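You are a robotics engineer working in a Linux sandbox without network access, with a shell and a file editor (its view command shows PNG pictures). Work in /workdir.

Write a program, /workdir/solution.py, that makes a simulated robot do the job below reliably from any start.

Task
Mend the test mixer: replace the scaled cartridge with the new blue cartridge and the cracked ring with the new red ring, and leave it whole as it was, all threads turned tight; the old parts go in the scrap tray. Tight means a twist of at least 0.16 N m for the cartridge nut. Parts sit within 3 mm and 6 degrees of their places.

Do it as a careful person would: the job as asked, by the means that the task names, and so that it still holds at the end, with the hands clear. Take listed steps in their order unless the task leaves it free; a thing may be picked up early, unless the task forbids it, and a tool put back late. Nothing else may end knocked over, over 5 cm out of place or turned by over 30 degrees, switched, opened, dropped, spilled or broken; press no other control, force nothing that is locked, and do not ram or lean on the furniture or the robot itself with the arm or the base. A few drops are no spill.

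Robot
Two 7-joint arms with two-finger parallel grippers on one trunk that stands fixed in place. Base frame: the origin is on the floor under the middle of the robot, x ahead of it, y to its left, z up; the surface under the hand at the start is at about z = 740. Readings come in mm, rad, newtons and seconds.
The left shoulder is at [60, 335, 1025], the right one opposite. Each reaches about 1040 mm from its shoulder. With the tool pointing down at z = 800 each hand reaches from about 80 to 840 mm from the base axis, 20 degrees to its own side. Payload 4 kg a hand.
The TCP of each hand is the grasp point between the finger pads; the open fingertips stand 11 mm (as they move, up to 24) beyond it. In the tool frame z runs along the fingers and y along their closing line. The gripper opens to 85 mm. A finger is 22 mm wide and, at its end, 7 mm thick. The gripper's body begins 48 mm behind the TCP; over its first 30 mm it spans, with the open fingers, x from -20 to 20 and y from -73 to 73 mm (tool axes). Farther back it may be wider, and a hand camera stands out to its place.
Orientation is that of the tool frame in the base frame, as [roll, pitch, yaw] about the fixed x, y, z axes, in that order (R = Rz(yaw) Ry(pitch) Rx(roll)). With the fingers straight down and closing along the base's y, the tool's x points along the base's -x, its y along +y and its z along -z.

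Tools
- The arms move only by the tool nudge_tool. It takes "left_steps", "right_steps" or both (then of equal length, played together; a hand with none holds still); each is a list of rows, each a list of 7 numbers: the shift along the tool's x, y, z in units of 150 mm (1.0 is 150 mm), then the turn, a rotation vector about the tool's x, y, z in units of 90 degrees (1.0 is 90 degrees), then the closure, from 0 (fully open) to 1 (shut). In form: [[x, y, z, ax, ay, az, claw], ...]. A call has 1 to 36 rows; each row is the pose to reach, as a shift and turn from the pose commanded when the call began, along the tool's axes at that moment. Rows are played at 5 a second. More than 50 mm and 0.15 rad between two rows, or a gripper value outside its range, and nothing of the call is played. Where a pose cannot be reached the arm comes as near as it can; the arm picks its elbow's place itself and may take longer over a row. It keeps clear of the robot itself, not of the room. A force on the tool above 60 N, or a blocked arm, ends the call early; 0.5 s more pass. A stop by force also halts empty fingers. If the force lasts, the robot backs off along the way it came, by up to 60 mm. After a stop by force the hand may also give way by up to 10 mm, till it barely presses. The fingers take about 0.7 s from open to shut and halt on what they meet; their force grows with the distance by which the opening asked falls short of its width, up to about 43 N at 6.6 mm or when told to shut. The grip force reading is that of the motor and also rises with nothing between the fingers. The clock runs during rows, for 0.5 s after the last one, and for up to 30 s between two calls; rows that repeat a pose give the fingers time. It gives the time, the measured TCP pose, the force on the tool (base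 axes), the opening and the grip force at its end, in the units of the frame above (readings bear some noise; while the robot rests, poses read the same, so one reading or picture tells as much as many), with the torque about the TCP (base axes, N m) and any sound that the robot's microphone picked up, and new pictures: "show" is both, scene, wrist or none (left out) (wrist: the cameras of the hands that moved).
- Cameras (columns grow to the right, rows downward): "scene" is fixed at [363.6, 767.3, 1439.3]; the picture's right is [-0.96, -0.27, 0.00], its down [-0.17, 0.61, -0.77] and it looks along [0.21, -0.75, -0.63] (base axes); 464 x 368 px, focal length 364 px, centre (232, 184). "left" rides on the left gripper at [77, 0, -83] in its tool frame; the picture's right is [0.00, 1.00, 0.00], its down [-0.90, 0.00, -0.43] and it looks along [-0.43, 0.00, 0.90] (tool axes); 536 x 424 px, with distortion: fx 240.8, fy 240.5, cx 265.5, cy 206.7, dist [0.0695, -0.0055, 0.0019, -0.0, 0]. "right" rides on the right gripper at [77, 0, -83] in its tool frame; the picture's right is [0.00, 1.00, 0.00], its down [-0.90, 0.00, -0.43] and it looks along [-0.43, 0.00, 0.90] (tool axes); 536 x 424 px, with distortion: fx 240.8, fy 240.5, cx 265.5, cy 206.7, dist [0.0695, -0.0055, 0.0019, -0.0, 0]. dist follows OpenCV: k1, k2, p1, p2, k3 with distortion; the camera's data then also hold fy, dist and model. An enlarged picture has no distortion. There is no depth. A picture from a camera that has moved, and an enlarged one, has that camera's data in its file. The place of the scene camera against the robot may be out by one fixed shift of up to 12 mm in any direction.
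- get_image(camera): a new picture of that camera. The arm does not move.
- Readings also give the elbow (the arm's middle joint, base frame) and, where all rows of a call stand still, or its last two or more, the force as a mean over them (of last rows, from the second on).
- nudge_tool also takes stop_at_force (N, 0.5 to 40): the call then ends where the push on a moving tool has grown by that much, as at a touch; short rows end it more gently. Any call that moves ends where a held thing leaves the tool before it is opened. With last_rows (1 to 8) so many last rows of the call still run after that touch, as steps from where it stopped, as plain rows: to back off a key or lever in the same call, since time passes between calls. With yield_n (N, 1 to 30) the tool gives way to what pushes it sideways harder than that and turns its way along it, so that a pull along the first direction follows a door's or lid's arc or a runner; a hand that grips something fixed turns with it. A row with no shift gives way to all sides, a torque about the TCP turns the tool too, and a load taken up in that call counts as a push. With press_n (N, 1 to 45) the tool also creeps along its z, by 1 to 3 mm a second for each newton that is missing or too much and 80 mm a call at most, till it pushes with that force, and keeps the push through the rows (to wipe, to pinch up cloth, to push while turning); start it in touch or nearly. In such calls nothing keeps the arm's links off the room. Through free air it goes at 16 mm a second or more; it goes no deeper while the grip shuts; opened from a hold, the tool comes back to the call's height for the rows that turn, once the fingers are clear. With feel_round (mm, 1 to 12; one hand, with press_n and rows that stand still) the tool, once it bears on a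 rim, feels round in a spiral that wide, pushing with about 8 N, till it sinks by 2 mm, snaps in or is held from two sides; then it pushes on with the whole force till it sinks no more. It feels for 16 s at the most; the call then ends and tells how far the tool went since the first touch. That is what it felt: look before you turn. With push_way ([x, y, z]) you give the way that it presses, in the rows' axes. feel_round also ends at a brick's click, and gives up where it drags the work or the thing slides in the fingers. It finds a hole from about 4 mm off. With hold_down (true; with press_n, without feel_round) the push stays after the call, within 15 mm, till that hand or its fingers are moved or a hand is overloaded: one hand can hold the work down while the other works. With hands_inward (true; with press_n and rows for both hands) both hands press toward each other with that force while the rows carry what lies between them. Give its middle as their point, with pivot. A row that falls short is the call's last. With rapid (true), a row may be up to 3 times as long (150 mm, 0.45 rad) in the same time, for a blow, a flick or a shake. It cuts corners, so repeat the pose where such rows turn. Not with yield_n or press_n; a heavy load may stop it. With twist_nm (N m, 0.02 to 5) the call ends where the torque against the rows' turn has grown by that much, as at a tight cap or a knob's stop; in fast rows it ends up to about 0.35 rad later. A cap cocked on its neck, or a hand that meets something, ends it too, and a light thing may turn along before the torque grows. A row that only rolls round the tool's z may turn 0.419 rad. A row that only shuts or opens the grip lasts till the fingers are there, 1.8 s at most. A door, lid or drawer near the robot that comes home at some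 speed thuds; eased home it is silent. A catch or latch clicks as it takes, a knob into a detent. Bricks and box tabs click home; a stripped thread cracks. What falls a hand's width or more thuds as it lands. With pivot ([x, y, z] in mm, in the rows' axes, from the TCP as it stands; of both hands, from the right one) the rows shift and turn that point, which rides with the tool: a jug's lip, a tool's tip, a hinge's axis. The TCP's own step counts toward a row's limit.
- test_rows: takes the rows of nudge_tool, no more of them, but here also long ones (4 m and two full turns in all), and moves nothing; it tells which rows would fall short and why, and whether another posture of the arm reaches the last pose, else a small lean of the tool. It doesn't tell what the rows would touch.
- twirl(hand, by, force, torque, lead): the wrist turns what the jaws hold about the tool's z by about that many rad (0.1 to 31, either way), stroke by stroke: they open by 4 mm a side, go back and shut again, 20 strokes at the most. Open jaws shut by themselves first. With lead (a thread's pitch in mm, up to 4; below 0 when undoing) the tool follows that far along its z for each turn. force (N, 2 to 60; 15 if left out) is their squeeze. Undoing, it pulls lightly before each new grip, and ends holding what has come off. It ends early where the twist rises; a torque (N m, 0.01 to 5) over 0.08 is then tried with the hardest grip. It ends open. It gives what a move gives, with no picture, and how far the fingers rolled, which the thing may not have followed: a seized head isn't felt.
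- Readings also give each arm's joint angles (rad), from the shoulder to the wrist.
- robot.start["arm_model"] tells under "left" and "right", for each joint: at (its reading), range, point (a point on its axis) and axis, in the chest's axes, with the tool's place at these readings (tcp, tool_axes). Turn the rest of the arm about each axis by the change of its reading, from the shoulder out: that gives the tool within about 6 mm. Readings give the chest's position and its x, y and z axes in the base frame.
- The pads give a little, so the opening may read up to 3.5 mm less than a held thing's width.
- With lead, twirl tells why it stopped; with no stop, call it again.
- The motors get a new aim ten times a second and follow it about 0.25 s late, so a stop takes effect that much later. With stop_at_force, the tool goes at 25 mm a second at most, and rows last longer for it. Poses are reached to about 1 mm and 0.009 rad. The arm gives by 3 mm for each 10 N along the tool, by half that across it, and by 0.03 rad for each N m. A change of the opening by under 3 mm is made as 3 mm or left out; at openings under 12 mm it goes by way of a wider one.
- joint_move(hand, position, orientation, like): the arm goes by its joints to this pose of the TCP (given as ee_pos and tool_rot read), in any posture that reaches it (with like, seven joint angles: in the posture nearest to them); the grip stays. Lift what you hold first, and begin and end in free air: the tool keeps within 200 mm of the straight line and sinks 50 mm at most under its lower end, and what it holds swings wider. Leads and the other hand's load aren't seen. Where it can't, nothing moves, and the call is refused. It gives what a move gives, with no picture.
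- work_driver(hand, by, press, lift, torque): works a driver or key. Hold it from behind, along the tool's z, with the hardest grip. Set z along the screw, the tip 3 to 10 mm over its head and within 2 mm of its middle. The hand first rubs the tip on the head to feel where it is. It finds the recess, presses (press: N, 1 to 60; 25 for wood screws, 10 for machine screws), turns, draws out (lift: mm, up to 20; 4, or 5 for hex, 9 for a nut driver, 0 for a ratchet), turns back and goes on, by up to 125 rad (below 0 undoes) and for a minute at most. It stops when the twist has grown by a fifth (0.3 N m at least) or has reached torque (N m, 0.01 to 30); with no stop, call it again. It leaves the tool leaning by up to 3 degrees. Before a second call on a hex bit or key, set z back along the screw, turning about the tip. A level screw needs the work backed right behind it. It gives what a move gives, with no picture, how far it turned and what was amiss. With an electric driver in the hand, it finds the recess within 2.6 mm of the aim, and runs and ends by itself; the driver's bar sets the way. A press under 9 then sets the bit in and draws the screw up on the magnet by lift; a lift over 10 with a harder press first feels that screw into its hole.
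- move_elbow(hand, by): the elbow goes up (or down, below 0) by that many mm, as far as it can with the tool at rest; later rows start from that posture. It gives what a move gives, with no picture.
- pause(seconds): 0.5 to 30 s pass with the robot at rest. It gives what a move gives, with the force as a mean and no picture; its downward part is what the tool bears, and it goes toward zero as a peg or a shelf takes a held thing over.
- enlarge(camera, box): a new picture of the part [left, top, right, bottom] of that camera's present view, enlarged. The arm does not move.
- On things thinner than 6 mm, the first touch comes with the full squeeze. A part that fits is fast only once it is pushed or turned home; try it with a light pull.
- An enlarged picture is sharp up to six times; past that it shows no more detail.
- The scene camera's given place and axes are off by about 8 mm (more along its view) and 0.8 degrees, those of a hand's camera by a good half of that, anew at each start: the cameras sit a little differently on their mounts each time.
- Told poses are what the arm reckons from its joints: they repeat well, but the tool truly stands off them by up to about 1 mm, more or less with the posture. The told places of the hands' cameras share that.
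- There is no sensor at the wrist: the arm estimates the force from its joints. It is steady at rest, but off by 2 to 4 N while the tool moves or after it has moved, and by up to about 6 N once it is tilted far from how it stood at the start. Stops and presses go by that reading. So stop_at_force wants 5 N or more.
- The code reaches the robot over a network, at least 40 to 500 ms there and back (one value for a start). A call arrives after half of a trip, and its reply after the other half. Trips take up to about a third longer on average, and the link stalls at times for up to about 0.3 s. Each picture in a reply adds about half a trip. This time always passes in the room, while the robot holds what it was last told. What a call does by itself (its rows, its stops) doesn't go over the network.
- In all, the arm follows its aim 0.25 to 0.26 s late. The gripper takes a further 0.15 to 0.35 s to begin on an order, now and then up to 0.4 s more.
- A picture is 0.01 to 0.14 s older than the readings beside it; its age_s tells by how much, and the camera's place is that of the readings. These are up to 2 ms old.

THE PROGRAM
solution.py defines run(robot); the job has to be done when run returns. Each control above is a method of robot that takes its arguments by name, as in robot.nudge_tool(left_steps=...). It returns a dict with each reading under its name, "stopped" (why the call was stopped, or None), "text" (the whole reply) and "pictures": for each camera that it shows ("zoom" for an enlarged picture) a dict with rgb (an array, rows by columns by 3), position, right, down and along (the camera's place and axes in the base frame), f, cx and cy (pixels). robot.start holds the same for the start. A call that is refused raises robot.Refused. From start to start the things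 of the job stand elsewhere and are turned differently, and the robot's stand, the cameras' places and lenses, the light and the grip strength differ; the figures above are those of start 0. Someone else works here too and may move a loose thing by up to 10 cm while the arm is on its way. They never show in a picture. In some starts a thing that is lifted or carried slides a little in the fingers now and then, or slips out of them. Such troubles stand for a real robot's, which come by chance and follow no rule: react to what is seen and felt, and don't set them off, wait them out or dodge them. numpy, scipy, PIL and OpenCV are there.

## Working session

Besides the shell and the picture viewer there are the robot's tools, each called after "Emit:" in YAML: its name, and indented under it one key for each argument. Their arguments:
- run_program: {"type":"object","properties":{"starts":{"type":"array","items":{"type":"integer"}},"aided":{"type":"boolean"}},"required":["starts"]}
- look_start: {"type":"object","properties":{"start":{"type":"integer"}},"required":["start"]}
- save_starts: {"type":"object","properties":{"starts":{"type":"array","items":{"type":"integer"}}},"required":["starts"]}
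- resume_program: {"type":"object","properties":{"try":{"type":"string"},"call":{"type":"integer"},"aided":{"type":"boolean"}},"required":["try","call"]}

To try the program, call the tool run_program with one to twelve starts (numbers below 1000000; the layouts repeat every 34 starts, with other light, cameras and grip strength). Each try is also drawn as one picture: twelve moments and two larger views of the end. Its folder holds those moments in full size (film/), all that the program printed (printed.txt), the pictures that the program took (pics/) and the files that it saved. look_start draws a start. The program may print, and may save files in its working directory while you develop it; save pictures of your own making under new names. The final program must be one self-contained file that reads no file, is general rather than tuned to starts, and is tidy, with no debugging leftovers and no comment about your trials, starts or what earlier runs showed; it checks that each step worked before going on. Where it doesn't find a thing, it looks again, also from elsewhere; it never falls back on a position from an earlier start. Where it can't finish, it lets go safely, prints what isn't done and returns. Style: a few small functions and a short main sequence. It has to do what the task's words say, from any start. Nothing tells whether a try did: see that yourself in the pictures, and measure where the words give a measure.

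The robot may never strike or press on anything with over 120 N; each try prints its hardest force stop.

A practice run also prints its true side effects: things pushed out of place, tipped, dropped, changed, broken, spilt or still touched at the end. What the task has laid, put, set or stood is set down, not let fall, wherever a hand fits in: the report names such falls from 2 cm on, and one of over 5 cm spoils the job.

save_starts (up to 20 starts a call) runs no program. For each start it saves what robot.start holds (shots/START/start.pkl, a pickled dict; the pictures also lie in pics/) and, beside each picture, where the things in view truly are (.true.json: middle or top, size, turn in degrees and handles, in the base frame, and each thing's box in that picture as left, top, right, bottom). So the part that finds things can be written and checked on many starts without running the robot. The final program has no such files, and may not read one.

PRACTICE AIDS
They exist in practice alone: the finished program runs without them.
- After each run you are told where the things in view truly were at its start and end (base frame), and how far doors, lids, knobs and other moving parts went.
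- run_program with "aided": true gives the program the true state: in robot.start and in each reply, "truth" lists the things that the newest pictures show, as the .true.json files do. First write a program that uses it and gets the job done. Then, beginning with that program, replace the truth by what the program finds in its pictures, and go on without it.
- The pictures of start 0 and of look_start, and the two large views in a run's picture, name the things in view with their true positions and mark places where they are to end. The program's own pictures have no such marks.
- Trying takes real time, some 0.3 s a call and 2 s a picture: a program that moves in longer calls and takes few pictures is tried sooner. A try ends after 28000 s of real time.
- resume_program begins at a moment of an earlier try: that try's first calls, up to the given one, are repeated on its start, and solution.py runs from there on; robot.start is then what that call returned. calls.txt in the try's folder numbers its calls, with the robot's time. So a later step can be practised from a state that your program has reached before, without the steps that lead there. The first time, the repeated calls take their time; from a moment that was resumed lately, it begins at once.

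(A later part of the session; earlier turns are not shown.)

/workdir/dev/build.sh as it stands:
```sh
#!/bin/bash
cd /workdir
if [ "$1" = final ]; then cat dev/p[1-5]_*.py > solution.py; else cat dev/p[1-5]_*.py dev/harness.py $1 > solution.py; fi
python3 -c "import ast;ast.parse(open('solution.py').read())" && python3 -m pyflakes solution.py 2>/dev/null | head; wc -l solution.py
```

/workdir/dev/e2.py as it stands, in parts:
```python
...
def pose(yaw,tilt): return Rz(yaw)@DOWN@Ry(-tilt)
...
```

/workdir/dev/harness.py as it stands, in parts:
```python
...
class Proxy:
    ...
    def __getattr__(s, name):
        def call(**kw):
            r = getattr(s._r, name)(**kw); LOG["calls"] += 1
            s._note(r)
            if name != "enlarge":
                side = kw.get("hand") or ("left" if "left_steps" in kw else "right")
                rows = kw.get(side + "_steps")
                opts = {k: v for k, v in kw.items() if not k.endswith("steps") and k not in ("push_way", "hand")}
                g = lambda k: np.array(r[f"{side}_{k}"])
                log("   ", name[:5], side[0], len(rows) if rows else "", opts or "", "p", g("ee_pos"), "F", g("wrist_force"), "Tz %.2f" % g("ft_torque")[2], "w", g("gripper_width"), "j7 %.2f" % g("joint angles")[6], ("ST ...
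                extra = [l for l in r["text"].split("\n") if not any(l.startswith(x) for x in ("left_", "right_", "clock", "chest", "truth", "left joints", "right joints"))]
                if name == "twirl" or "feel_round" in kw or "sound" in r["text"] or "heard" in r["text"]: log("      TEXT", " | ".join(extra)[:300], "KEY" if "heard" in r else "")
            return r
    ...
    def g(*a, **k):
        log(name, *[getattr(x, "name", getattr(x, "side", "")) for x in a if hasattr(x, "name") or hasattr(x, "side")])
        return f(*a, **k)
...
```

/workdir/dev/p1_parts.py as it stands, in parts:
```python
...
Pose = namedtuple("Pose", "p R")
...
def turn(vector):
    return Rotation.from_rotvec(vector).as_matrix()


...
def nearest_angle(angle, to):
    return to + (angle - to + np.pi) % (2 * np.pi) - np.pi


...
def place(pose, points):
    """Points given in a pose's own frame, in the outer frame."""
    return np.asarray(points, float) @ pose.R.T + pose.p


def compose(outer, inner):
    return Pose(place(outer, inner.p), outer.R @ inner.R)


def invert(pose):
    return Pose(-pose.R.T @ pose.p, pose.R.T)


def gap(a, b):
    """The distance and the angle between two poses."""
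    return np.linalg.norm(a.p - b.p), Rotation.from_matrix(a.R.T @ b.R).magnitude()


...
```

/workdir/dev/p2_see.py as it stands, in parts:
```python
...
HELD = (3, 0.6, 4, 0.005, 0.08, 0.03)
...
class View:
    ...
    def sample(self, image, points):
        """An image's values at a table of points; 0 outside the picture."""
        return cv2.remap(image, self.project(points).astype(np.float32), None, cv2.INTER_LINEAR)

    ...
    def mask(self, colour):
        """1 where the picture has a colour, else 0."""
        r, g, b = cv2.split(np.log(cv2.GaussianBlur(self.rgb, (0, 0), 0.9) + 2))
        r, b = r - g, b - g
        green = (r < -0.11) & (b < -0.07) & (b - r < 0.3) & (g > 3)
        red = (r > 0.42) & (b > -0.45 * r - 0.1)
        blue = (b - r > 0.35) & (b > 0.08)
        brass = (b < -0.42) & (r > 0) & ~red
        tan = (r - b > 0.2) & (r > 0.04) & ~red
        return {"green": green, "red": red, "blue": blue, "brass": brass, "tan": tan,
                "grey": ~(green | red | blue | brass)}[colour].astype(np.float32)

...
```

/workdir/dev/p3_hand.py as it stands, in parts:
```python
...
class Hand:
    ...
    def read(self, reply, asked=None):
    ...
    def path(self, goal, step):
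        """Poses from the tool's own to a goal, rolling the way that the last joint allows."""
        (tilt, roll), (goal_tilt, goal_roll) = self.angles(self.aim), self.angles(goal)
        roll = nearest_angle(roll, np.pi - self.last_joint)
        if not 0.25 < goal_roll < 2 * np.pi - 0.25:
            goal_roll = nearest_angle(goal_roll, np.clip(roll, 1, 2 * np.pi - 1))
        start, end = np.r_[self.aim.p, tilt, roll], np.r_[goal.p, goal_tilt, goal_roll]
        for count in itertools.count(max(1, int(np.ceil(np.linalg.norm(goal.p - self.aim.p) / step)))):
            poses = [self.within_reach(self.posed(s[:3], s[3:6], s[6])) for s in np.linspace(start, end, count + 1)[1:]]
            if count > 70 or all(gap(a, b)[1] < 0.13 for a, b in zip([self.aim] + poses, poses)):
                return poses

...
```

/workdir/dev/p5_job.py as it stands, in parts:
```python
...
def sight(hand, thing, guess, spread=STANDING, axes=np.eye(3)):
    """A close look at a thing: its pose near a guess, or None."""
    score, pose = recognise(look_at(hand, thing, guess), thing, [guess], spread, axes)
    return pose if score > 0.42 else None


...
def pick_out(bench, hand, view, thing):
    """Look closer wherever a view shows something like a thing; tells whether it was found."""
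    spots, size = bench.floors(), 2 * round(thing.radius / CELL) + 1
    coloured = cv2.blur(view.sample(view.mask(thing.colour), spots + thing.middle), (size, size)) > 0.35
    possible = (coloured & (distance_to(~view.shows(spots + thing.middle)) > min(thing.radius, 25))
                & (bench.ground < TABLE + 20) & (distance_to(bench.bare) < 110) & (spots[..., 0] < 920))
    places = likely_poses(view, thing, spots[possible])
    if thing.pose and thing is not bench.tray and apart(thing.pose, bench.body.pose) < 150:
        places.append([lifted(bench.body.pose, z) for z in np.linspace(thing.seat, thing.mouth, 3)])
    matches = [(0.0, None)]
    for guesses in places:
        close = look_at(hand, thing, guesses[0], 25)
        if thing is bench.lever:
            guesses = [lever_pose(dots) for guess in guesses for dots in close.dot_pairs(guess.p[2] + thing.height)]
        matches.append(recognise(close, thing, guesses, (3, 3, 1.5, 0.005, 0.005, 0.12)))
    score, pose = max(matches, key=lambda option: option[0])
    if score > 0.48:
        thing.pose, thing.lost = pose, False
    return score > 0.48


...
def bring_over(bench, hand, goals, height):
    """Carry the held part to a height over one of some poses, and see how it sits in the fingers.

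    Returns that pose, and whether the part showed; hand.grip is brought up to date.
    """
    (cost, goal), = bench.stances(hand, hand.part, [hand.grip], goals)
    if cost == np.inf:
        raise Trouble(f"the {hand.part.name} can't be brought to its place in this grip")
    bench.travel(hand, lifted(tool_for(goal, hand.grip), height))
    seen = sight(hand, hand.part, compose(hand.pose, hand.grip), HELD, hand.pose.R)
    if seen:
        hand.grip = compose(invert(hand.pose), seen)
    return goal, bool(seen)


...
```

View /tmp/a.png

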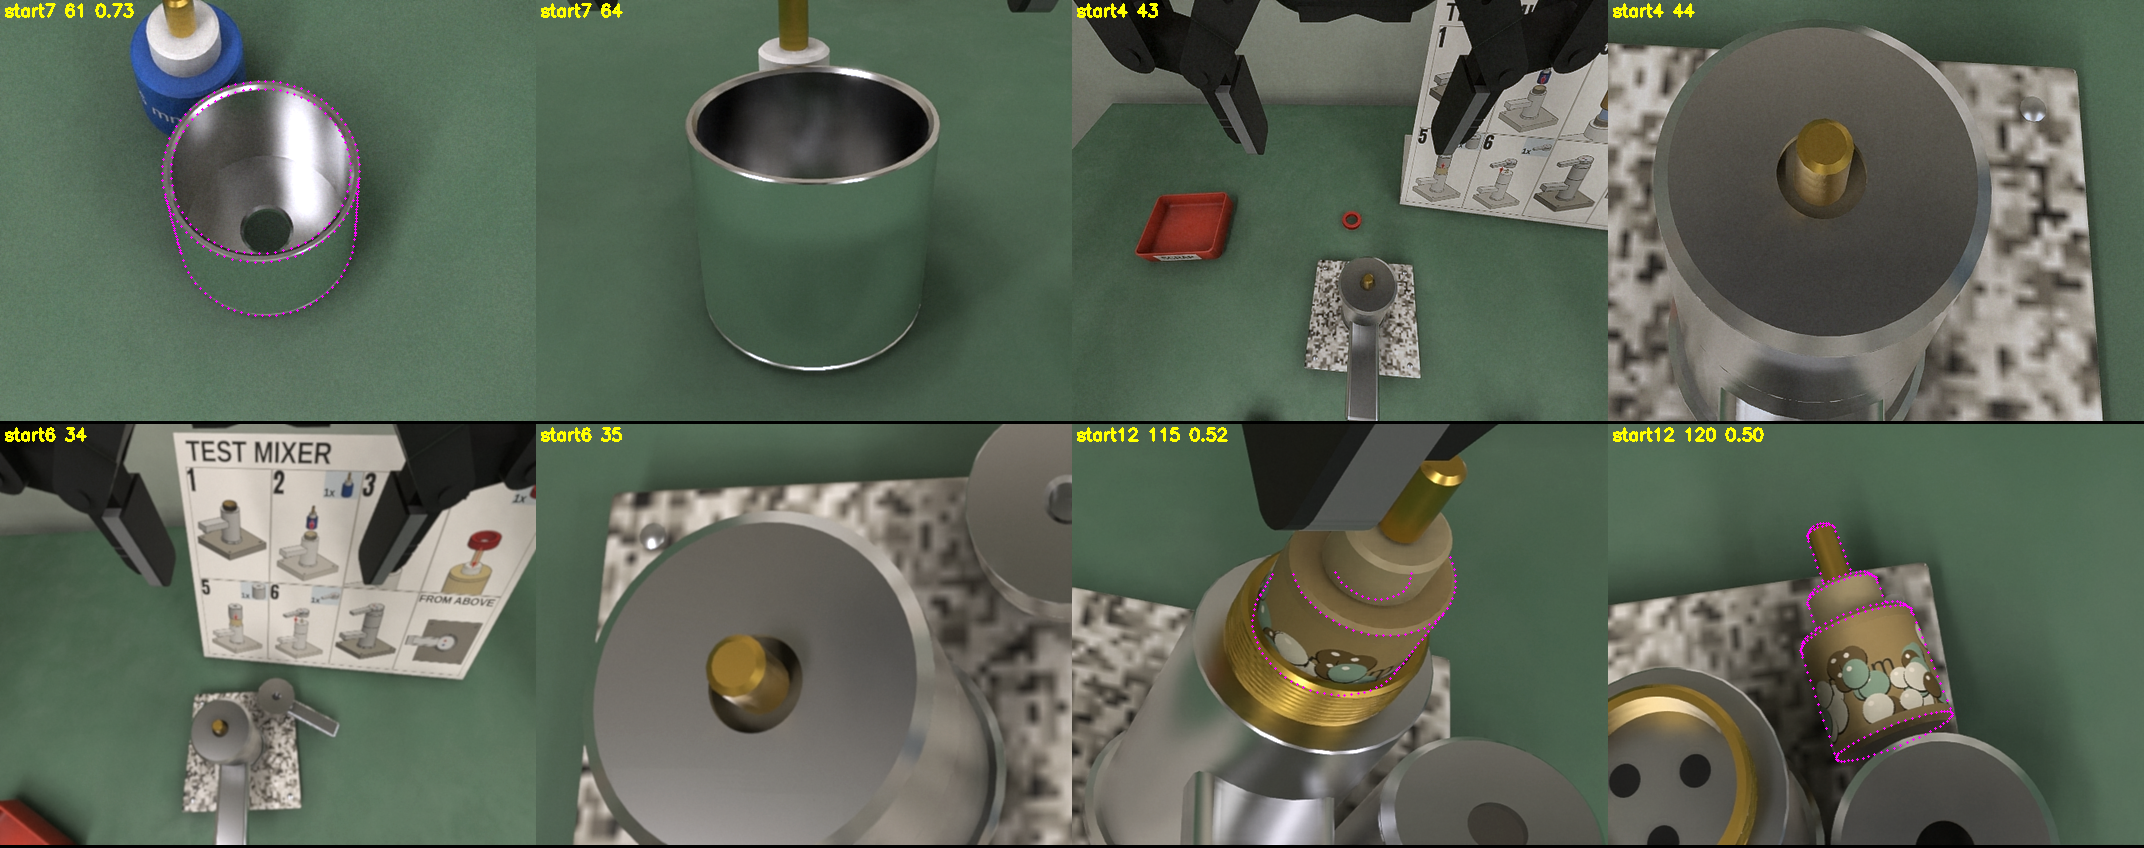

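```bash
cd /workdir; python3 - <<'E'
def sub(f,a,b):
    s=open('dev/'+f).read(); assert a in s,(f,a); open('dev/'+f,'w').write(s.replace(a,b))
sub('p2_see.py','''                "grey": ~(green | red | blue | brass)}''','''                "chrome": ~(red | blue | brass)}''')
sub('p1_parts.py','"grey"','"chrome"')
sub('p5_job.py','''    coloured = cv2.blur(view.sample(view.mask(thing.colour), spots + thing.middle), (size, size)) > 0.35
''','''    coloured = view.sample(view.mask(thing.colour) * (1 - view.mask("green")), spots + thing.middle)
    coloured = cv2.blur(coloured, (size, size)) > 0.35
''')
sub('p3_hand.py','''        if not 0.25 < goal_roll < 2 * np.pi - 0.25:
            goal_roll = nearest_angle(goal_roll, np.clip(roll, 1, 2 * np.pi - 1))
''','''        if gap(self.aim, goal)[1] < 0.3:
            goal_roll = nearest_angle(goal_roll, roll)
        elif not 0.25 < goal_roll < 2 * np.pi - 0.25:
            goal_roll = nearest_angle(goal_roll, np.clip(roll, 1, 2 * np.pi - 1))
''')
sub('p5_job.py','''    seen = sight(hand, hand.part, compose(hand.pose, hand.grip), HELD, hand.pose.R)
    if seen:
        hand.grip = compose(invert(hand.pose), seen)
    return goal, bool(seen)
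''','''    pinch = place(hand.grip, hand.part.middle)
    for swing in (0, 0.3, -0.3, 0.6, -0.6):
        R = turn([0, swing, 0])
        seen = sight(hand, hand.part, compose(hand.pose, compose(Pose(pinch - R @ pinch, R), hand.grip)), HELD, hand.pose.R)
        if seen:
            hand.grip = compose(invert(hand.pose), seen)
            break
    return goal, bool(seen)
''')
sub('harness.py','''"j7 %.2f" % g("joint angles")[6]''','''"j", np.round(g("joint angles"), 1)''')
E
dev/build.sh
```

```text
1228 solution.py
```

Emit:
run_program:
  starts: [4,8,13,14,15,16,17,18,20,21,29,30]
  aided: true

```text
start 4: the program ran to its end; ended at 664 s after 321 calls; force stops 0; side effects: none; picture: runs/018_start4/film.png
truly, at the start (base frame, mm): blue cartridge middle [634.0, -394.0, 774.0], turned 104.0 degrees; red ring middle [788.0, -25.0, 745.0], turned -179.0 degrees; tap shroud middle [630.0, -50.0, 878.0], turned -90.0 degrees; mixer lever middle [596.0, -50.0, 916.0], turned -90.0 degrees; scrap tray top [755.0, 266.0, 744.0], turned -84.0 degrees
truly, at the end (base frame, mm): blue cartridge middle [630.0, -50.0, 886.0], turned 134.0 degrees; red ring middle [630.0, -50.0, 895.0], turned -153.0 degrees; tap shroud middle [630.0, -50.0, 878.0], turned -103.0 degrees; mixer lever middle [596.0, -49.0, 916.0], turned -91.0 degrees; scaled cartridge middle [754.0, 240.0, 777.0], turned -10.0 degrees; cracked ring middle [749.0, 290.0, 749.0], turned -14.0 degrees; scrap tray top [755.0, 266.0, 744.0], turned -84.0 degrees; scrap tray middle [755.0, 266.0, 757.0], turned -84.0 degrees
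The mixer is mended.

start 8: the program ran to its end; ended at 820 s after 361 calls; force stops 0; side effects: none; picture: runs/018_start8/film.png
truly, at the start (base frame, mm): blue cartridge middle [644.0, -258.0, 774.0], turned 160.0 degrees; red ring middle [797.0, -68.0, 745.0], turned 139.0 degrees; tap shroud middle [680.0, -100.0, 878.0], turned -90.0 degrees; mixer lever middle [646.0, -100.0, 916.0], turned -90.0 degrees; scrap tray top [598.0, 244.0, 744.0], turned -87.0 degrees; scrap tray middle [598.0, 244.0, 757.0], turned -87.0 degrees
truly, at the end (base frame, mm): blue cartridge middle [680.0, -100.0, 886.0], turned 179.0 degrees; tap shroud middle [680.0, -100.0, 878.0], turned -96.0 degrees; mixer lever middle [646.0, -99.0, 916.0], turned -92.0 degrees; scaled cartridge middle [597.0, 218.0, 777.0], turned -5.0 degrees; cracked ring middle [593.0, 267.0, 749.0], turned -1.0 degrees; scrap tray top [598.0, 244.0, 744.0], turned -87.0 degrees; scrap tray middle [598.0, 244.0, 757.0], turned -87.0 degrees
Trouble: the shroud did not snap home.
Trouble: the lever slipped out of the fingers.
The mixer is mended.

start 13: the program ran to its end; ended at 629 s after 312 calls; force stops 0; side effects: none; picture: runs/018_start13/film.png
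truly, at the start (base frame, mm): blue cartridge middle [629.0, -188.0, 774.0], turned 178.0 degrees; red ring middle [494.0, 6.0, 745.0], turned -126.0 degrees; tap shroud middle [630.0, 0.0, 878.0], turned -90.0 degrees; mixer lever middle [595.0, 0.0, 916.0], turned -90.0 degrees; scrap tray top [733.0, 261.0, 744.0], turned -94.0 degrees
truly, at the end (base frame, mm): blue cartridge middle [630.0, 0.0, 886.0], turned -166.0 degrees; red ring middle [630.0, 0.0, 895.0], turned -129.0 degrees; tap shroud middle [630.0, 0.0, 878.0], turned -85.0 degrees; mixer lever middle [596.0, 1.0, 916.0], turned -91.0 degrees; scaled cartridge middle [726.0, 236.0, 777.0], turned -26.0 degrees; cracked ring middle [729.0, 284.0, 749.0], turned -36.0 degrees; scrap tray top [733.0, 261.0, 744.0], turned -93.0 degrees; scrap tray middle [733.0, 261.0, 757.0], turned -93.0 degrees
The mixer is mended.

start 14: the program ran to its end; ended at 638 s after 305 calls; force stops 0; side effects: none; picture: runs/018_start14/film.png
truly, at the start (base frame, mm): blue cartridge middle [615.0, -168.0, 774.0], turned 71.0 degrees; red ring middle [728.0, -356.0, 745.0], turned 34.0 degrees; tap shroud middle [630.0, -50.0, 878.0], turned -90.0 degrees; mixer lever middle [595.0, -50.0, 916.0], turned -90.0 degrees; scrap tray top [627.0, 294.0, 744.0], turned -106.0 degrees
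truly, at the end (base frame, mm): blue cartridge middle [630.0, -50.0, 886.0], turned 131.0 degrees; red ring middle [630.0, -50.0, 895.0], turned 64.0 degrees; tap shroud middle [630.0, -50.0, 878.0], turned -91.0 degrees; mixer lever middle [595.0, -50.0, 916.0], turned -90.0 degrees; scaled cartridge middle [629.0, 315.0, 777.0], turned -29.0 degrees; cracked ring middle [615.0, 266.0, 749.0], turned -28.0 degrees; scrap tray top [627.0, 294.0, 744.0], turned -106.0 degrees; scrap tray middle [627.0, 294.0, 757.0], turned -106.0 degrees
Trouble: the lever slipped out of the fingers.
The mixer is mended.

start 15: the program ran to its end; ended at 654 s after 306 calls; force stops 0; side effects: none; picture: runs/018_start15/film.png
truly, at the start (base frame, mm): blue cartridge middle [760.0, -190.0, 774.0], turned -42.0 degrees; red ring middle [546.0, -277.0, 745.0], turned 56.0 degrees; tap shroud middle [630.0, -50.0, 878.0], turned -90.0 degrees; mixer lever middle [596.0, -50.0, 916.0], turned -90.0 degrees; scrap tray top [520.0, 246.0, 744.0], turned -107.0 degrees; scrap tray middle [520.0, 246.0, 757.0], turned -107.0 degrees
truly, at the end (base frame, mm): blue cartridge middle [630.0, -50.0, 886.0], turned -29.0 degrees; red ring middle [630.0, -50.0, 895.0], turned 69.0 degrees; tap shroud middle [630.0, -50.0, 878.0], turned -74.0 degrees; mixer lever middle [596.0, -51.0, 916.0], turned -89.0 degrees; scaled cartridge middle [524.0, 269.0, 777.0], turned -32.0 degrees; cracked ring middle [509.0, 220.0, 749.0], turned -167.0 degrees; scrap tray top [520.0, 246.0, 744.0], turned -107.0 degrees; scrap tray middle [520.0, 246.0, 757.0], turned -107.0 degrees
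The mixer is mended.

start 16: the program ran to its end; ended at 903 s after 388 calls; force stops 0; side effects: none; picture: runs/018_start16/film.png
truly, at the start (base frame, mm): blue cartridge middle [554.0, -30.0, 774.0], turned -129.0 degrees; red ring middle [656.0, -60.0, 745.0], turned -177.0 degrees; tap shroud middle [680.0, 50.0, 878.0], turned -90.0 degrees; mixer lever middle [645.0, 50.0, 916.0], turned -90.0 degrees; scrap tray top [746.0, 322.0, 744.0], turned -120.0 degrees
truly, at the end (base frame, mm): blue cartridge middle [680.0, 50.0, 886.0], turned -132.0 degrees; red ring middle [679.0, 50.0, 895.0], turned 101.0 degrees; tap shroud middle [680.0, 50.0, 878.0], turned -86.0 degrees; mixer lever middle [646.0, 49.0, 916.0], turned -88.0 degrees; scaled cartridge middle [751.0, 341.0, 777.0], turned -57.0 degrees; cracked ring middle [724.0, 297.0, 749.0], turned -64.0 degrees; scrap tray top [746.0, 322.0, 744.0], turned -120.0 degrees; scrap tray middle [746.0, 322.0, 757.0], turned -120.0 degrees
Trouble: the shroud did not snap home.
Trouble: the shroud did not snap home.
The mixer is mended.

start 17: the program ran to its end; ended at 341 s after 145 calls; force stops 0; side effects: hk nut is still touched; picture: runs/018_start17/film.png
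truly, at the start (base frame, mm): blue cartridge middle [447.0, -64.0, 774.0], turned 104.0 degrees; red ring middle [556.0, -346.0, 745.0], turned -172.0 degrees; tap shroud middle [630.0, 0.0, 878.0], turned -90.0 degrees; mixer lever middle [595.0, 0.0, 916.0], turned -90.0 degrees; scrap tray top [520.0, 271.0, 744.0], turned -90.0 degrees
truly, at the end (base frame, mm): blue cartridge middle [447.0, -64.0, 774.0], turned 104.0 degrees; red ring middle [556.0, -346.0, 745.0], turned -172.0 degrees; cartridge nut middle [630.0, 0.0, 876.0], turned 113.0 degrees; tap shroud middle [359.0, 59.0, 766.0], turned -118.0 degrees; mixer lever middle [386.0, -223.0, 752.0], turned -116.0 degrees; scaled cartridge middle [630.0, 0.0, 886.0], turned -90.0 degrees; cracked ring middle [518.0, 293.0, 749.0], turned -29.0 degrees; scrap tray top [520.0, 271.0, 744.0], turned -90.0 degrees; scrap tray middle [520.0, 271.0, 757.0], turned -90.0 degrees; leaflet middle [938.0, -217.0, 873.0], turned -98.0 degrees
Trouble: the right arm was stopped: stopped in row 10 (right hand): the arm was blocked; the commanded pose is now the measured one.
Trouble: the right arm was stopped: stopped in row 10 (right hand): the arm was blocked; the commanded pose is now the measured one.
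Trouble: the right arm was stopped: stopped in row 10 (right hand): the arm was blocked; the commanded pose is now the measured one.
Trouble: the right arm was stopped: stopped in row 10 (right hand): the arm was blocked; the commanded pose is now the measured one.
Trouble: the right arm was stopped: stopped in row 10 (right hand): the arm was blocked; the commanded pose is now the measured one.
Trouble: the right arm was stopped: stopped in row 10 (right hand): the arm was blocked; the commanded pose is now the measured one.
Trouble: the right arm was stopped: stopped in row 10 (right hand): the arm was blocked; the commanded pose is now the measured one.
Trouble: the right arm was stopped: stopped in row 10 (right hand): the arm was blocked; the commanded pose is now the measured one.
Not done: take the nut off; put the scaled cartridge in the tray; fit the blue cartridge; screw the nut tight; fit the red ring; fit the shroud; fit the lever; see that the old parts are in the tray

start 18: the program ran to its end; ended at 488 s after 275 calls; force stops 0; side effects: none; picture: runs/018_start18/film.png
truly, at the start (base frame, mm): blue cartridge middle [568.0, -150.0, 774.0], turned -135.0 degrees; red ring middle [446.0, -174.0, 745.0], turned -30.0 degrees; tap shroud middle [680.0, -100.0, 878.0], turned -90.0 degrees; mixer lever middle [646.0, -100.0, 916.0], turned -90.0 degrees; scrap tray top [579.0, 192.0, 744.0], turned -111.0 degrees; scrap tray middle [579.0, 192.0, 757.0], turned -111.0 degrees
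truly, at the end (base frame, mm): blue cartridge middle [568.0, -150.0, 774.0], turned -135.0 degrees; red ring middle [446.0, -174.0, 745.0], turned -30.0 degrees; cartridge nut middle [580.0, -400.0, 758.0], turned -47.0 degrees; tap shroud middle [400.0, -40.0, 766.0], turned -89.0 degrees; mixer lever middle [410.0, -363.0, 752.0], turned -119.0 degrees; scaled cartridge middle [583.0, 215.0, 777.0], turned -166.0 degrees; cracked ring middle [566.0, 170.0, 749.0], turned -166.0 degrees; scrap tray top [579.0, 192.0, 744.0], turned -111.0 degrees; leaflet middle [832.0, -410.0, 873.0], turned -87.0 degrees; scrap tray middle [579.0, 192.0, 757.0], turned -111.0 degrees
Trouble: the fingers do not get round the blue cartridge.
Trouble: the fingers do not get round the blue cartridge.
Trouble: the fingers do not get round the blue cartridge.
Trouble: the fingers do not get round the blue cartridge.
Not done: fit the blue cartridge; screw the nut tight; fit the red ring; fit the shroud; fit the lever; see that the old parts are in the tray

start 20: the program ran to its end; ended at 651 s after 290 calls; force stops 0; side effects: none; picture: runs/018_start20/film.png
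truly, at the start (base frame, mm): blue cartridge middle [768.0, -37.0, 774.0], turned -50.0 degrees; red ring middle [632.0, -223.0, 745.0], turned -31.0 degrees; tap shroud middle [630.0, 0.0, 878.0], turned -90.0 degrees; mixer lever middle [595.0, 0.0, 916.0], turned -90.0 degrees; scrap tray top [531.0, 217.0, 744.0], turned -98.0 degrees; scrap tray middle [531.0, 217.0, 757.0], turned -98.0 degrees
truly, at the end (base frame, mm): blue cartridge middle [630.0, 0.0, 886.0], turned 83.0 degrees; red ring middle [630.0, 1.0, 895.0], turned -16.0 degrees; tap shroud middle [630.0, 0.0, 878.0], turned -104.0 degrees; mixer lever middle [595.0, 0.0, 916.0], turned -90.0 degrees; scaled cartridge middle [525.0, 192.0, 777.0], turned -24.0 degrees; cracked ring middle [532.0, 242.0, 749.0], turned -43.0 degrees; scrap tray top [531.0, 217.0, 744.0], turned -98.0 degrees; scrap tray middle [531.0, 217.0, 757.0], turned -98.0 degrees
The mixer is mended.

start 21: the program ran to its end; ended at 662 s after 295 calls; force stops 0; side effects: none; picture: runs/018_start21/film.png
truly, at the start (base frame, mm): blue cartridge middle [645.0, 43.0, 774.0], turned -137.0 degrees; red ring middle [616.0, -182.0, 745.0], turned 28.0 degrees; tap shroud middle [630.0, -50.0, 878.0], turned -90.0 degrees; mixer lever middle [595.0, -50.0, 916.0], turned -90.0 degrees; scrap tray top [582.0, 211.0, 744.0], turned -67.0 degrees; scrap tray middle [582.0, 211.0, 757.0], turned -67.0 degrees
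truly, at the end (base frame, mm): blue cartridge middle [630.0, -50.0, 886.0], turned -66.0 degrees; red ring middle [630.0, -49.0, 895.0], turned 45.0 degrees; tap shroud middle [630.0, -50.0, 878.0], turned -78.0 degrees; mixer lever middle [596.0, -49.0, 916.0], turned -92.0 degrees; scaled cartridge middle [589.0, 188.0, 777.0], turned 16.0 degrees; cracked ring middle [570.0, 233.0, 749.0], turned 3.0 degrees; scrap tray top [582.0, 211.0, 744.0], turned -67.0 degrees; scrap tray middle [582.0, 211.0, 757.0], turned -67.0 degrees
The mixer is mended.

start 29: the program ran to its end; ended at 632 s after 307 calls; force stops 0; side effects: none; picture: runs/018_start29/film.png
truly, at the start (base frame, mm): blue cartridge middle [570.0, -519.0, 774.0], turned 39.0 degrees; red ring middle [490.0, -442.0, 745.0], turned 154.0 degrees; tap shroud middle [630.0, -150.0, 878.0], turned -90.0 degrees; mixer lever middle [596.0, -150.0, 916.0], turned -90.0 degrees; scrap tray top [546.0, 66.0, 744.0], turned -71.0 degrees; scrap tray middle [546.0, 66.0, 757.0], turned -71.0 degrees; leaflet middle [778.0, -421.0, 873.0], turned -103.0 degrees
truly, at the end (base frame, mm): blue cartridge middle [630.0, -149.0, 886.0], turned 76.0 degrees; red ring middle [630.0, -149.0, 895.0], turned -175.0 degrees; tap shroud middle [630.0, -150.0, 878.0], turned -107.0 degrees; mixer lever middle [596.0, -151.0, 916.0], turned -88.0 degrees; scaled cartridge middle [535.0, 90.0, 777.0], turned -133.0 degrees; cracked ring middle [551.0, 44.0, 749.0], turned -123.0 degrees; scrap tray top [546.0, 66.0, 744.0], turned -71.0 degrees; scrap tray middle [546.0, 66.0, 757.0], turned -71.0 degrees
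The mixer is mended.

start 30: the program ran to its end; ended at 637 s after 302 calls; force stops 0; side effects: none; picture: runs/018_start30/film.png
truly, at the start (base frame, mm): blue cartridge middle [616.0, -221.0, 774.0], turned 161.0 degrees; red ring middle [719.0, 147.0, 745.0], turned 123.0 degrees; tap shroud middle [630.0, 50.0, 878.0], turned -90.0 degrees; mixer lever middle [595.0, 50.0, 916.0], turned -90.0 degrees; scrap tray top [503.0, 309.0, 744.0], turned -58.0 degrees; scrap tray middle [503.0, 309.0, 757.0], turned -58.0 degrees
truly, at the end (base frame, mm): blue cartridge middle [630.0, 50.0, 886.0], turned -170.0 degrees; red ring middle [630.0, 50.0, 895.0], turned 24.0 degrees; tap shroud middle [630.0, 50.0, 878.0], turned -88.0 degrees; mixer lever middle [596.0, 50.0, 916.0], turned -89.0 degrees; scaled cartridge middle [515.0, 285.0, 777.0], turned 12.0 degrees; cracked ring middle [489.0, 328.0, 749.0], turned -1.0 degrees; scrap tray top [503.0, 309.0, 744.0], turned -58.0 degrees; scrap tray middle [503.0, 309.0, 757.0], turned -58.0 degrees
The mixer is mended.
```

```bash
cd /workdir && wc -l dev/*.py && cat dev/build.sh && cat dev/p1_parts.py dev/p2_see.py
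```

```text
   49 dev/dims.py
   25 dev/dims2.py
   26 dev/e1.py
   36 dev/e2.py
  104 dev/harness.py
   77 dev/lib.py
   10 dev/mont.py
  241 dev/p1_parts.py
  165 dev/p2_see.py
  177 dev/p3_hand.py
  153 dev/p4_bench.py
  388 dev/p5_job.py
   33 dev/vw.py
   26 dev/x1.py
   11 dev/x2.py
   48 dev/x3.py
 1569 total
#!/bin/bash
cd /workdir
if [ "$1" = final ]; then cat dev/p[1-5]_*.py > solution.py; else cat dev/p[1-5]_*.py dev/harness.py $1 > solution.py; fi
python3 -c "import ast;ast.parse(open('solution.py').read())" && python3 -m pyflakes solution.py 2>/dev/null | head; wc -l solution.py
"""Mend the test mixer: take it apart, swap its cartridge and ring, and build it up again.

Lengths are in mm and angles in rad, in the base frame unless told otherwise. A pose is a
position and a rotation matrix. A thing's pose is the middle of its foot, with z along its axis.
"""
import itertools
from collections import namedtuple

import cv2
import numpy as np
from scipy.optimize import least_squares
from scipy.spatial.transform import Rotation

Pose = namedtuple("Pose", "p R")
UP = np.array([0.0, 0.0, 1.0])
DOWN = np.diag([-1.0, 1.0, -1.0])  # the tool's axes with the fingers straight down
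TABLE = 740.0
TIGHT = 0.4  # N m, for the cartridge nut
PITCH = 1.5  # of its thread
TRIES = 4  # for each step of the job


class Trouble(Exception):
    """A step did not work out."""


# ---------------------------------------------------------------- geometry

def turn(vector):
    return Rotation.from_rotvec(vector).as_matrix()


def yawed(angle):
    return turn(UP * angle)


def on_side(angle):
    """The axes of a thing that lies with its top toward a heading."""
    return yawed(angle) @ turn([0, np.pi / 2, 0])


def heading(vector):
    return np.arctan2(vector[1], vector[0])


def nearest_angle(angle, to):
    return to + (angle - to + np.pi) % (2 * np.pi) - np.pi


def lifted(pose, by):
    return Pose(pose.p + UP * by, pose.R)


def place(pose, points):
    """Points given in a pose's own frame, in the outer frame."""
    return np.asarray(points, float) @ pose.R.T + pose.p


def compose(outer, inner):
    return Pose(place(outer, inner.p), outer.R @ inner.R)


def invert(pose):
    return Pose(-pose.R.T @ pose.p, pose.R.T)


def gap(a, b):
    """The distance and the angle between two poses."""
    return np.linalg.norm(a.p - b.p), Rotation.from_matrix(a.R.T @ b.R).magnitude()


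def apart(a, b):
    """The level distance between two poses."""
    return np.linalg.norm((a.p - b.p)[:2])


def slant(pose):
    """The angle between a pose's z axis and the vertical."""
    return np.arccos(np.clip(pose.R[2, 2], -1, 1))


def spun(pose, count=24):
    """A pose, turned about its own z axis in even steps."""
    return [Pose(pose.p, pose.R @ yawed(2 * np.pi * k / count)) for k in range(count)]


def lattice(*axes):
    return np.stack(np.meshgrid(*axes, indexing="ij"), -1).reshape(-1, len(axes)).astype(float)


def circle(radius, z, count):
    a = np.arange(count) * 2 * np.pi / count
    return np.c_[radius * np.cos(a), radius * np.sin(a), np.full(count, float(z))]


def line(a, b):
    """Points from one place to another, and their tangents."""
    points = np.linspace(a, b, int(np.linalg.norm(b - a) / 2.5) + 2)
    return points, np.tile(b - a, (len(points), 1))


def fingertip(width):
    """How far the fingertips stand beyond the TCP at an opening."""
    return np.interp(width, [20, 35, 45, 56, 70, 85], [24.4, 23.2, 22.0, 20.2, 16.5, 11.1])


# ---------------------------------------------------------------- the things

class Part:
    """A turned part of the mixer.

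    outline: (radius, height) of its outer edges, from the foot up; holes: the radii of the holes
    in its foot and top; patch: (radius, height) of a circle that shows its colour; tips: how far
    over its foot the fingertips go; pinch: the height of the middle of the pads' touch; seat: its
    foot's height over the body's shoulder when fitted; mouth: that height where its close fit
    begins; clear: where it is free of the mixer; push: the force that sends it home.
    """

    def __init__(self, name, colour, outline, holes, patch, tips=0, pinch=0, seat=0, mouth=0, clear=74, push=0):
        self.name, self.colour, self.outline = name, colour, np.array(outline, float)
        self.holes, self.patch, self.tips, self.pinch = holes, circle(*patch, 24), tips, pinch
        self.seat, self.mouth, self.clear, self.push = seat, mouth, clear, push
        self.radius, self.height = self.outline.max(0)
        self.solids = [np.vstack([circle(r, z, 16) for r, z in [(outline[0][0], 0)] + outline])]  # convex pieces
        self.middle = UP * np.mean([z for r, z in outline if r == self.radius])  # of its widest section
        self.pose, self.lost = None, False

    def strokes(self, eye):
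        """Points on the edges that may show from an eye, and their tangents; all in the part's frame."""
        rims = [*self.outline] + [(r, z) for r, z in zip(self.holes, self.outline[[0, -1], 1]) if r]
        strokes = [(rim, np.cross(UP, rim)) for rim in (circle(r, z, int(10 + 2.5 * r)) for r, z in rims)]
        for (r, low), (r_above, high) in zip(self.outline, self.outline[1:]):
            if r == r_above and np.hypot(*eye[:2]) > r:
                for a in heading(eye) + np.array([-1, 1]) * np.arccos(r / np.hypot(*eye[:2])):
                    strokes.append(line(*lattice([r * np.cos(a)], [r * np.sin(a)], [low + 1.5, high - 1.5])))
        return strokes

    def hides(self, points):
        r, heights = self.outline.T
        wall = np.interp(points[..., 2], heights + np.arange(len(r)) * 1e-6, r, left=0, right=0)
        return np.hypot(points[..., 0], points[..., 1]) < wall - 0.25

    def attitudes(self):
        """The ways in which the part can rest: upright, upside down or on its side."""
        sides = [on_side(a) for a in np.arange(0, 6.2, np.pi / 12) if self.height > self.radius]
        return [np.eye(3)] + [DOWN] * (self.holes[0] != self.holes[1]) + sides

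    def resting(self, spot, R):
        """The part's pose when it rests in an attitude with its middle over a spot."""
        return Pose(spot - np.r_[(R @ self.middle)[:2], (self.solids[0] @ R[2]).min()], R)

    def turns(self, pose):
        """The poses that count as the same as one."""
        return spun(pose)

    def grips(self, leans):
        """The ways to hold the part, as its poses in the tool frame."""
        for lean in leans:
            R, tip = turn([0, lean, 0]) @ DOWN, fingertip(2 * self.radius)
            if abs(lean) > 0.5:
                yield Pose(UP * (tip - 9) - R @ self.middle, R)
            else:
                beyond = (self.pinch - self.tips - 11 * abs(np.sin(lean))) / np.cos(lean)
                yield Pose(UP * (tip - beyond) - R @ (UP * self.pinch), R)


class Lever(Part):
    """A hub with a handle along its x, and a red and a blue dot on top."""
    DOTS = np.array([[4.0, -7.5, 25.0], [4.0, 7.5, 25.0]])

    def __init__(self):
        super().__init__("lever", "chrome", [(26, 0), (26, 22), (24, 24.2)], (0, 0), (18, 24),
                         tips=3, pinch=13, seat=52, mouth=67.5, clear=76, push=25)
        self.solids.append(lattice(np.linspace(20, 95, 6), [-12, 12], [6, 24]))

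    def strokes(self, eye):
        rim = circle(4, 0, 24)
        return super().strokes(eye) + [(rim + dot, np.cross(UP, rim)) for dot in self.DOTS]

    def hides(self, points):
        return super().hides(points) | (np.abs(points - [58, 0, 15]) < [37, 11, 8]).all(-1)

    def attitudes(self):
        return [yawed(a) for a in np.arange(0, 6.2, np.pi / 4)]

    def turns(self, pose):
        return [pose]

    def grips(self, leans):
        for grip, yaw in itertools.product(super().grips(leans), (0, -0.3, 0.3, np.pi, np.pi - 0.3, np.pi + 0.3)):
            yield Pose(grip.p, grip.R @ yawed(yaw))


class Body(Part):
    """The mixer's body from its shoulder, with the spout along its x and the plate below."""
    SHOULDER = 112.0  # over the table

    def __init__(self):
        super().__init__("mixer body", "brass", [(27.5, 0), (21.2, 0), (21.2, 12.8), (20, 14)], (0, 18.2), (19.2, 14))
        self.floor = lattice([-73, 73], [-73, 73], [20 - self.SHOULDER])
        self.solids += [self.floor, lattice([0, 120], [-17, 17], [-18])]


class Tray(Part):
    """The scrap tray; the edges of its rim tell where it stands."""

    def __init__(self):
        super().__init__("scrap tray", "red", [(75, 0), (75, 35)], (0, 0), (50, 4), pinch=30)
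        self.floor = lattice([-61, 61], [-56, 56], [4])
        self.rims = [np.array([[1, 1, 1], [-1, 1, 1], [-1, -1, 1], [1, -1, 1]]) * [x, y, 36.5] for x, y in ((65, 60), (61, 56))]
        self.solids = [np.vstack([rim[[k - 1, k]] for rim in self.rims]) for k in range(4)]

    def strokes(self, eye):
        return [line(rim[k - 1], rim[k]) for rim in self.rims for k in range(4)]

    def hides(self, points):
        return np.zeros(points.shape[:-1], bool)

    def attitudes(self):
        return [yawed(a) for a in np.arange(0, 3.1, np.pi / 36)]

    def resting(self, spot, R):
        return Pose(spot * [1, 1, 0] + UP * TABLE, R)


def cartridge(name, colour):
    outline = [(17.5, 3), (17.5, 34), (16.6, 35.5), (11, 35.5), (11, 46.8), (9.9, 48.3), (4.5, 48.3), (4.5, 66.5), (3.1, 67.9)]
    return Part(name, colour, outline, (0, 0), (14, 30), tips=16, pinch=25, seat=0, mouth=14, clear=22, push=12)


def ring(name, colour):
    return Part(name, colour, [(16.9, 0.5), (16.9, 9.6)], (11.3, 11.3), (14, 9), tips=2, pinch=6, seat=38, mouth=48, push=10)


def nut():
    return Part("cartridge nut", "brass", [(24.6, 0), (24.6, 36)], (21.6, 11.5), (18, 32), tips=12, pinch=24, seat=2, mouth=14)


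def shroud():
    return Part("shroud", "chrome", [(28, 0), (28, 49.1), (25.5, 52)], (25.5, 7.5), (17, 44),
                tips=19, pinch=35, seat=0, mouth=38, push=22)


# ---------------------------------------------------------------- pictures

STANDING = (5, 5, 1.5, 0.005, 0.005, 0.05)  # how far a guess may be out, along and about x, y and z
HELD = (3, 0.6, 4, 0.005, 0.08, 0.03)
ASKEW = (5, 5, 7, 0.16, 0.16, 0.16)


def camera_pose(picture):
    return Pose(np.array(picture["position"], float), np.c_[picture["right"], picture["down"], picture["along"]])


def corrected(camera, error):
    return compose(camera, Pose(error[:3], turn(error[3:])))


def table_gains(rgb):
    """Gains that take a camera's colour cast out, from a picture that mostly shows the green table."""
    height, width = rgb.shape[:2]
    return np.array([95, 120, 98]) / np.median(rgb[height // 7:height * 3 // 5, width // 5:-width // 5], (0, 1))


class View:
    """An enlarged (so undistorted) picture of a hand's camera, with the mount's error taken out."""

    def __init__(self, picture, hand):
        self.rgb = (picture["rgb"] * hand.gains).astype(np.float32)
        self.f, self.centre = picture["f"], np.array([picture["cx"], picture["cy"]])
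        self.told = camera_pose(picture)
        self.camera = corrected(self.told, hand.error)
        self.tool, self.width, self.load, self.grip = hand.pose, hand.width, hand.part, hand.grip
        self.fields = {}

    def project(self, points):
        d = (points - self.camera.p) @ self.camera.R
        return d[..., :2] / np.maximum(d[..., 2:], 1.0) * self.f + self.centre

    def sample(self, image, points):
        """An image's values at a table of points; 0 outside the picture."""
        return cv2.remap(image, self.project(points).astype(np.float32), None, cv2.INTER_LINEAR)

    def shows(self, points):
        """Which points lie in the picture, and neither behind the fingers nor behind what they hold."""
        pixels = self.project(points)
        inside = ((pixels > 3) & (pixels < np.array(self.rgb.shape[1::-1]) - 4)).all(-1)
        eye = place(invert(self.tool), self.camera.p)
        rays = place(invert(self.tool), points) - eye
        tip, half = fingertip(self.width), self.width / 2
        for level in np.arange(-12, 13, 3.0):
            along = (level - eye[0]) / np.minimum(rays[..., 0], -1e-6)
            y, z = np.abs(eye[1] + along * rays[..., 1]), eye[2] + along * rays[..., 2]
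            finger = (y > half - 0.7) & (y < half + 12 + np.clip(1.5 * (tip - 15 - z), 0, 60))
            inside &= ~((along < 1.02) & (z < tip + 1) & (finger | (z < -47)))
        if self.load:
            middle = place(self.grip, UP * self.load.height / 2) - eye
            size = np.hypot(self.load.radius, self.load.height / 2)
            miss = np.linalg.norm(np.cross(rays, middle), axis=-1) / np.linalg.norm(rays, axis=-1)
            inside &= (miss > size) | (np.linalg.norm(rays - middle, axis=-1) < size + 15)
        return inside

    def mask(self, colour):
        """1 where the picture has a colour, else 0."""
        r, g, b = cv2.split(np.log(cv2.GaussianBlur(self.rgb, (0, 0), 0.9) + 2))
        r, b = r - g, b - g
        green = (r < -0.11) & (b < -0.07) & (b - r < 0.3) & (g > 3)
        red = (r > 0.42) & (b > -0.45 * r - 0.1)
        blue = (b - r > 0.35) & (b > 0.08)
        brass = (b < -0.42) & (r > 0) & ~red
        tan = (r - b > 0.2) & (r > 0.04) & ~red
        return {"green": green, "red": red, "blue": blue, "brass": brass, "tan": tan,
                "chrome": ~(red | blue | brass)}[colour].astype(np.float32)

    def blobs(self, colour, z, least, most):
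        """The middles of a colour's patches at the height z whose areas lie in a range (mm²)."""
        _, _, stats, pixels = cv2.connectedComponentsWithStats(self.mask(colour).astype(np.uint8))
        rays = np.c_[(pixels[1:] - self.centre) / self.f, np.ones(len(pixels) - 1)] @ self.camera.R.T
        depth = (z - self.camera.p[2]) / np.minimum(rays[:, 2], -1e-6)
        area = stats[1:, cv2.CC_STAT_AREA] * (depth / self.f) ** 2 / np.linalg.norm(rays, axis=1)
        return (self.camera.p + rays * depth[:, None])[(area > least) & (area < most)]

    def dot_pairs(self, z):
        """The pairs of a red and a blue dot, as on the lever, at the height z."""
        pairs = itertools.product(self.blobs("red", z, 12, 90), self.blobs("blue", z, 12, 90))
        return [np.array(pair) for pair in pairs if 11 < np.linalg.norm(pair[0] - pair[1]) < 19]

    def edge_field(self, blur):
        """The strength of edges at a blur (pixels), as a vector at twice their normal's angle."""
        blur = round(max(blur, 1.0), 1)
        if blur not in self.fields:
            image = cv2.GaussianBlur(np.sqrt(self.rgb), (0, 0), blur)
            gx, gy = (cv2.Sobel(image, cv2.CV_32F, *axis) * blur / 8 for axis in ((1, 0), (0, 1)))
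            xx, xy, yy = (gx * gx).sum(2), (gx * gy).sum(2), (gy * gy).sum(2)
            size = np.sqrt(xx + yy) + 1e-6
            self.fields[blur] = np.dstack([xx - yy, 2 * xy]) / (size * (size + 0.2))[..., None]
        return self.fields[blur]


def visible_edges(view, part, pose):
    """Points on the edges that a part shows in a view, and their tangents, in the part's frame."""
    eye = place(invert(pose), view.camera.p)
    points, tangents = map(np.vstack, zip(*part.strokes(eye)))
    rays = (eye - points) / np.linalg.norm(eye - points, axis=1, keepdims=True)
    hidden = part.hides(points[:, None] + rays[:, None] * np.arange(1.0, 70, 1.5)[:, None]).any(1)
    keep = ~hidden & view.shows(place(pose, points))
    return points[keep], tangents[keep] / np.linalg.norm(tangents[keep], axis=1, keepdims=True)


def edge_scores(view, part, pose, trials, blur):
    """How well (0 to 1) the edges that a part shows at a pose match a picture, at a row of poses near it."""
    points, tangents = visible_edges(view, part, pose)
    if len(points) < 40:
        return np.zeros(len(trials.p))
    along = view.project(place(pose, points + 0.1 * tangents)) - view.project(place(pose, points))
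    double = 2 * np.arctan2(along[:, 0], -along[:, 1])
    field = view.edge_field(blur * view.f / np.linalg.norm(view.camera.p - place(pose, UP * part.pinch)))
    edges = view.sample(field, points @ trials.R.swapaxes(-1, -2) + trials.p[:, None])
    return (edges[..., 0] * np.cos(double) + edges[..., 1] * np.sin(double)).mean(1)


def match(view, part, guess, spread, axes):
    """The best score of a part near a guess, and its pose there; 0 unless its colour shows too.

    spread: how far the guess may be out along and about the given axes. The search draws poses
    at random, and narrows down on the best of them while the picture gets sharper.
    """
    pivot, spread = UP * part.pinch, np.array(spread, float) + 1e-6
    dice, mean, scatter = np.random.default_rng(0), np.zeros(6), np.eye(6)

    def poses(draws):
        R = turn((draws * spread)[..., 3:] @ axes.T) @ guess.R
        return Pose(place(guess, pivot) + (draws * spread)[..., :3] @ axes.T - R @ pivot, R)

    for blur in (1.6, 1.1, 0.8, 0.55, 0.55, 0.4, 0.4, 0.28, 0.28, 0.2, 0.2, 0.2, 0.2):
        draws = dice.multivariate_normal(mean, scatter, 2500 if blur > 1 else 500)
        scores = edge_scores(view, part, poses(mean), poses(draws), blur)
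        best = np.argsort(0.002 * (draws ** 2).sum(1) - scores)[:25]
        shift, mean = draws[best] - mean, np.average(draws[best], 0, np.arange(25, 0, -1) ** 2)
        scatter = 0.8 * np.cov(draws[best].T) + 0.15 * shift.T @ shift / 25 + 0.1 * scatter
    patch = place(poses(mean), part.patch)
    coloured = view.sample(view.mask(part.colour), patch[None])[0][view.shows(patch)]
    return scores[best[0]] * (coloured.sum() > 0.35 * len(coloured)), poses(mean)


def recognise(view, part, guesses, spread=STANDING, axes=np.eye(3)):
    """A part's best score and pose near some guesses; that it is askew is believed only if it matches much better."""
    matches = [(0.0, None)]
    for guess in guesses:
        score, pose = match(view, part, guess, ASKEW, axes)
        matches += [match(view, part, guess, spread, axes), (score - 0.06, pose)]
    return max(matches, key=lambda option: option[0])


def likely_poses(view, part, spots):
    """Where among some spots a part most likely rests: the best few poses at each of the best few places."""
    tiles, places = np.round(spots[:, :2] / 60), []
    for tile in np.unique(tiles, axis=0):
        group, options = spots[(tiles == tile).all(1)], []
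        for R in part.attitudes():
            trials = part.resting(group, R)
            scores = edge_scores(view, part, part.resting(group.mean(0), R), trials, 2.0)
            options.append((scores.max(), Pose(trials.p[scores.argmax()], R)))
        places.append(sorted(options, key=lambda option: -option[0])[:3])
    places.sort(key=lambda options: -options[0][0])
    return [[pose for _, pose in options] for options in places[:3] if options[0][0] > 0.7 * places[0][0][0]]
```

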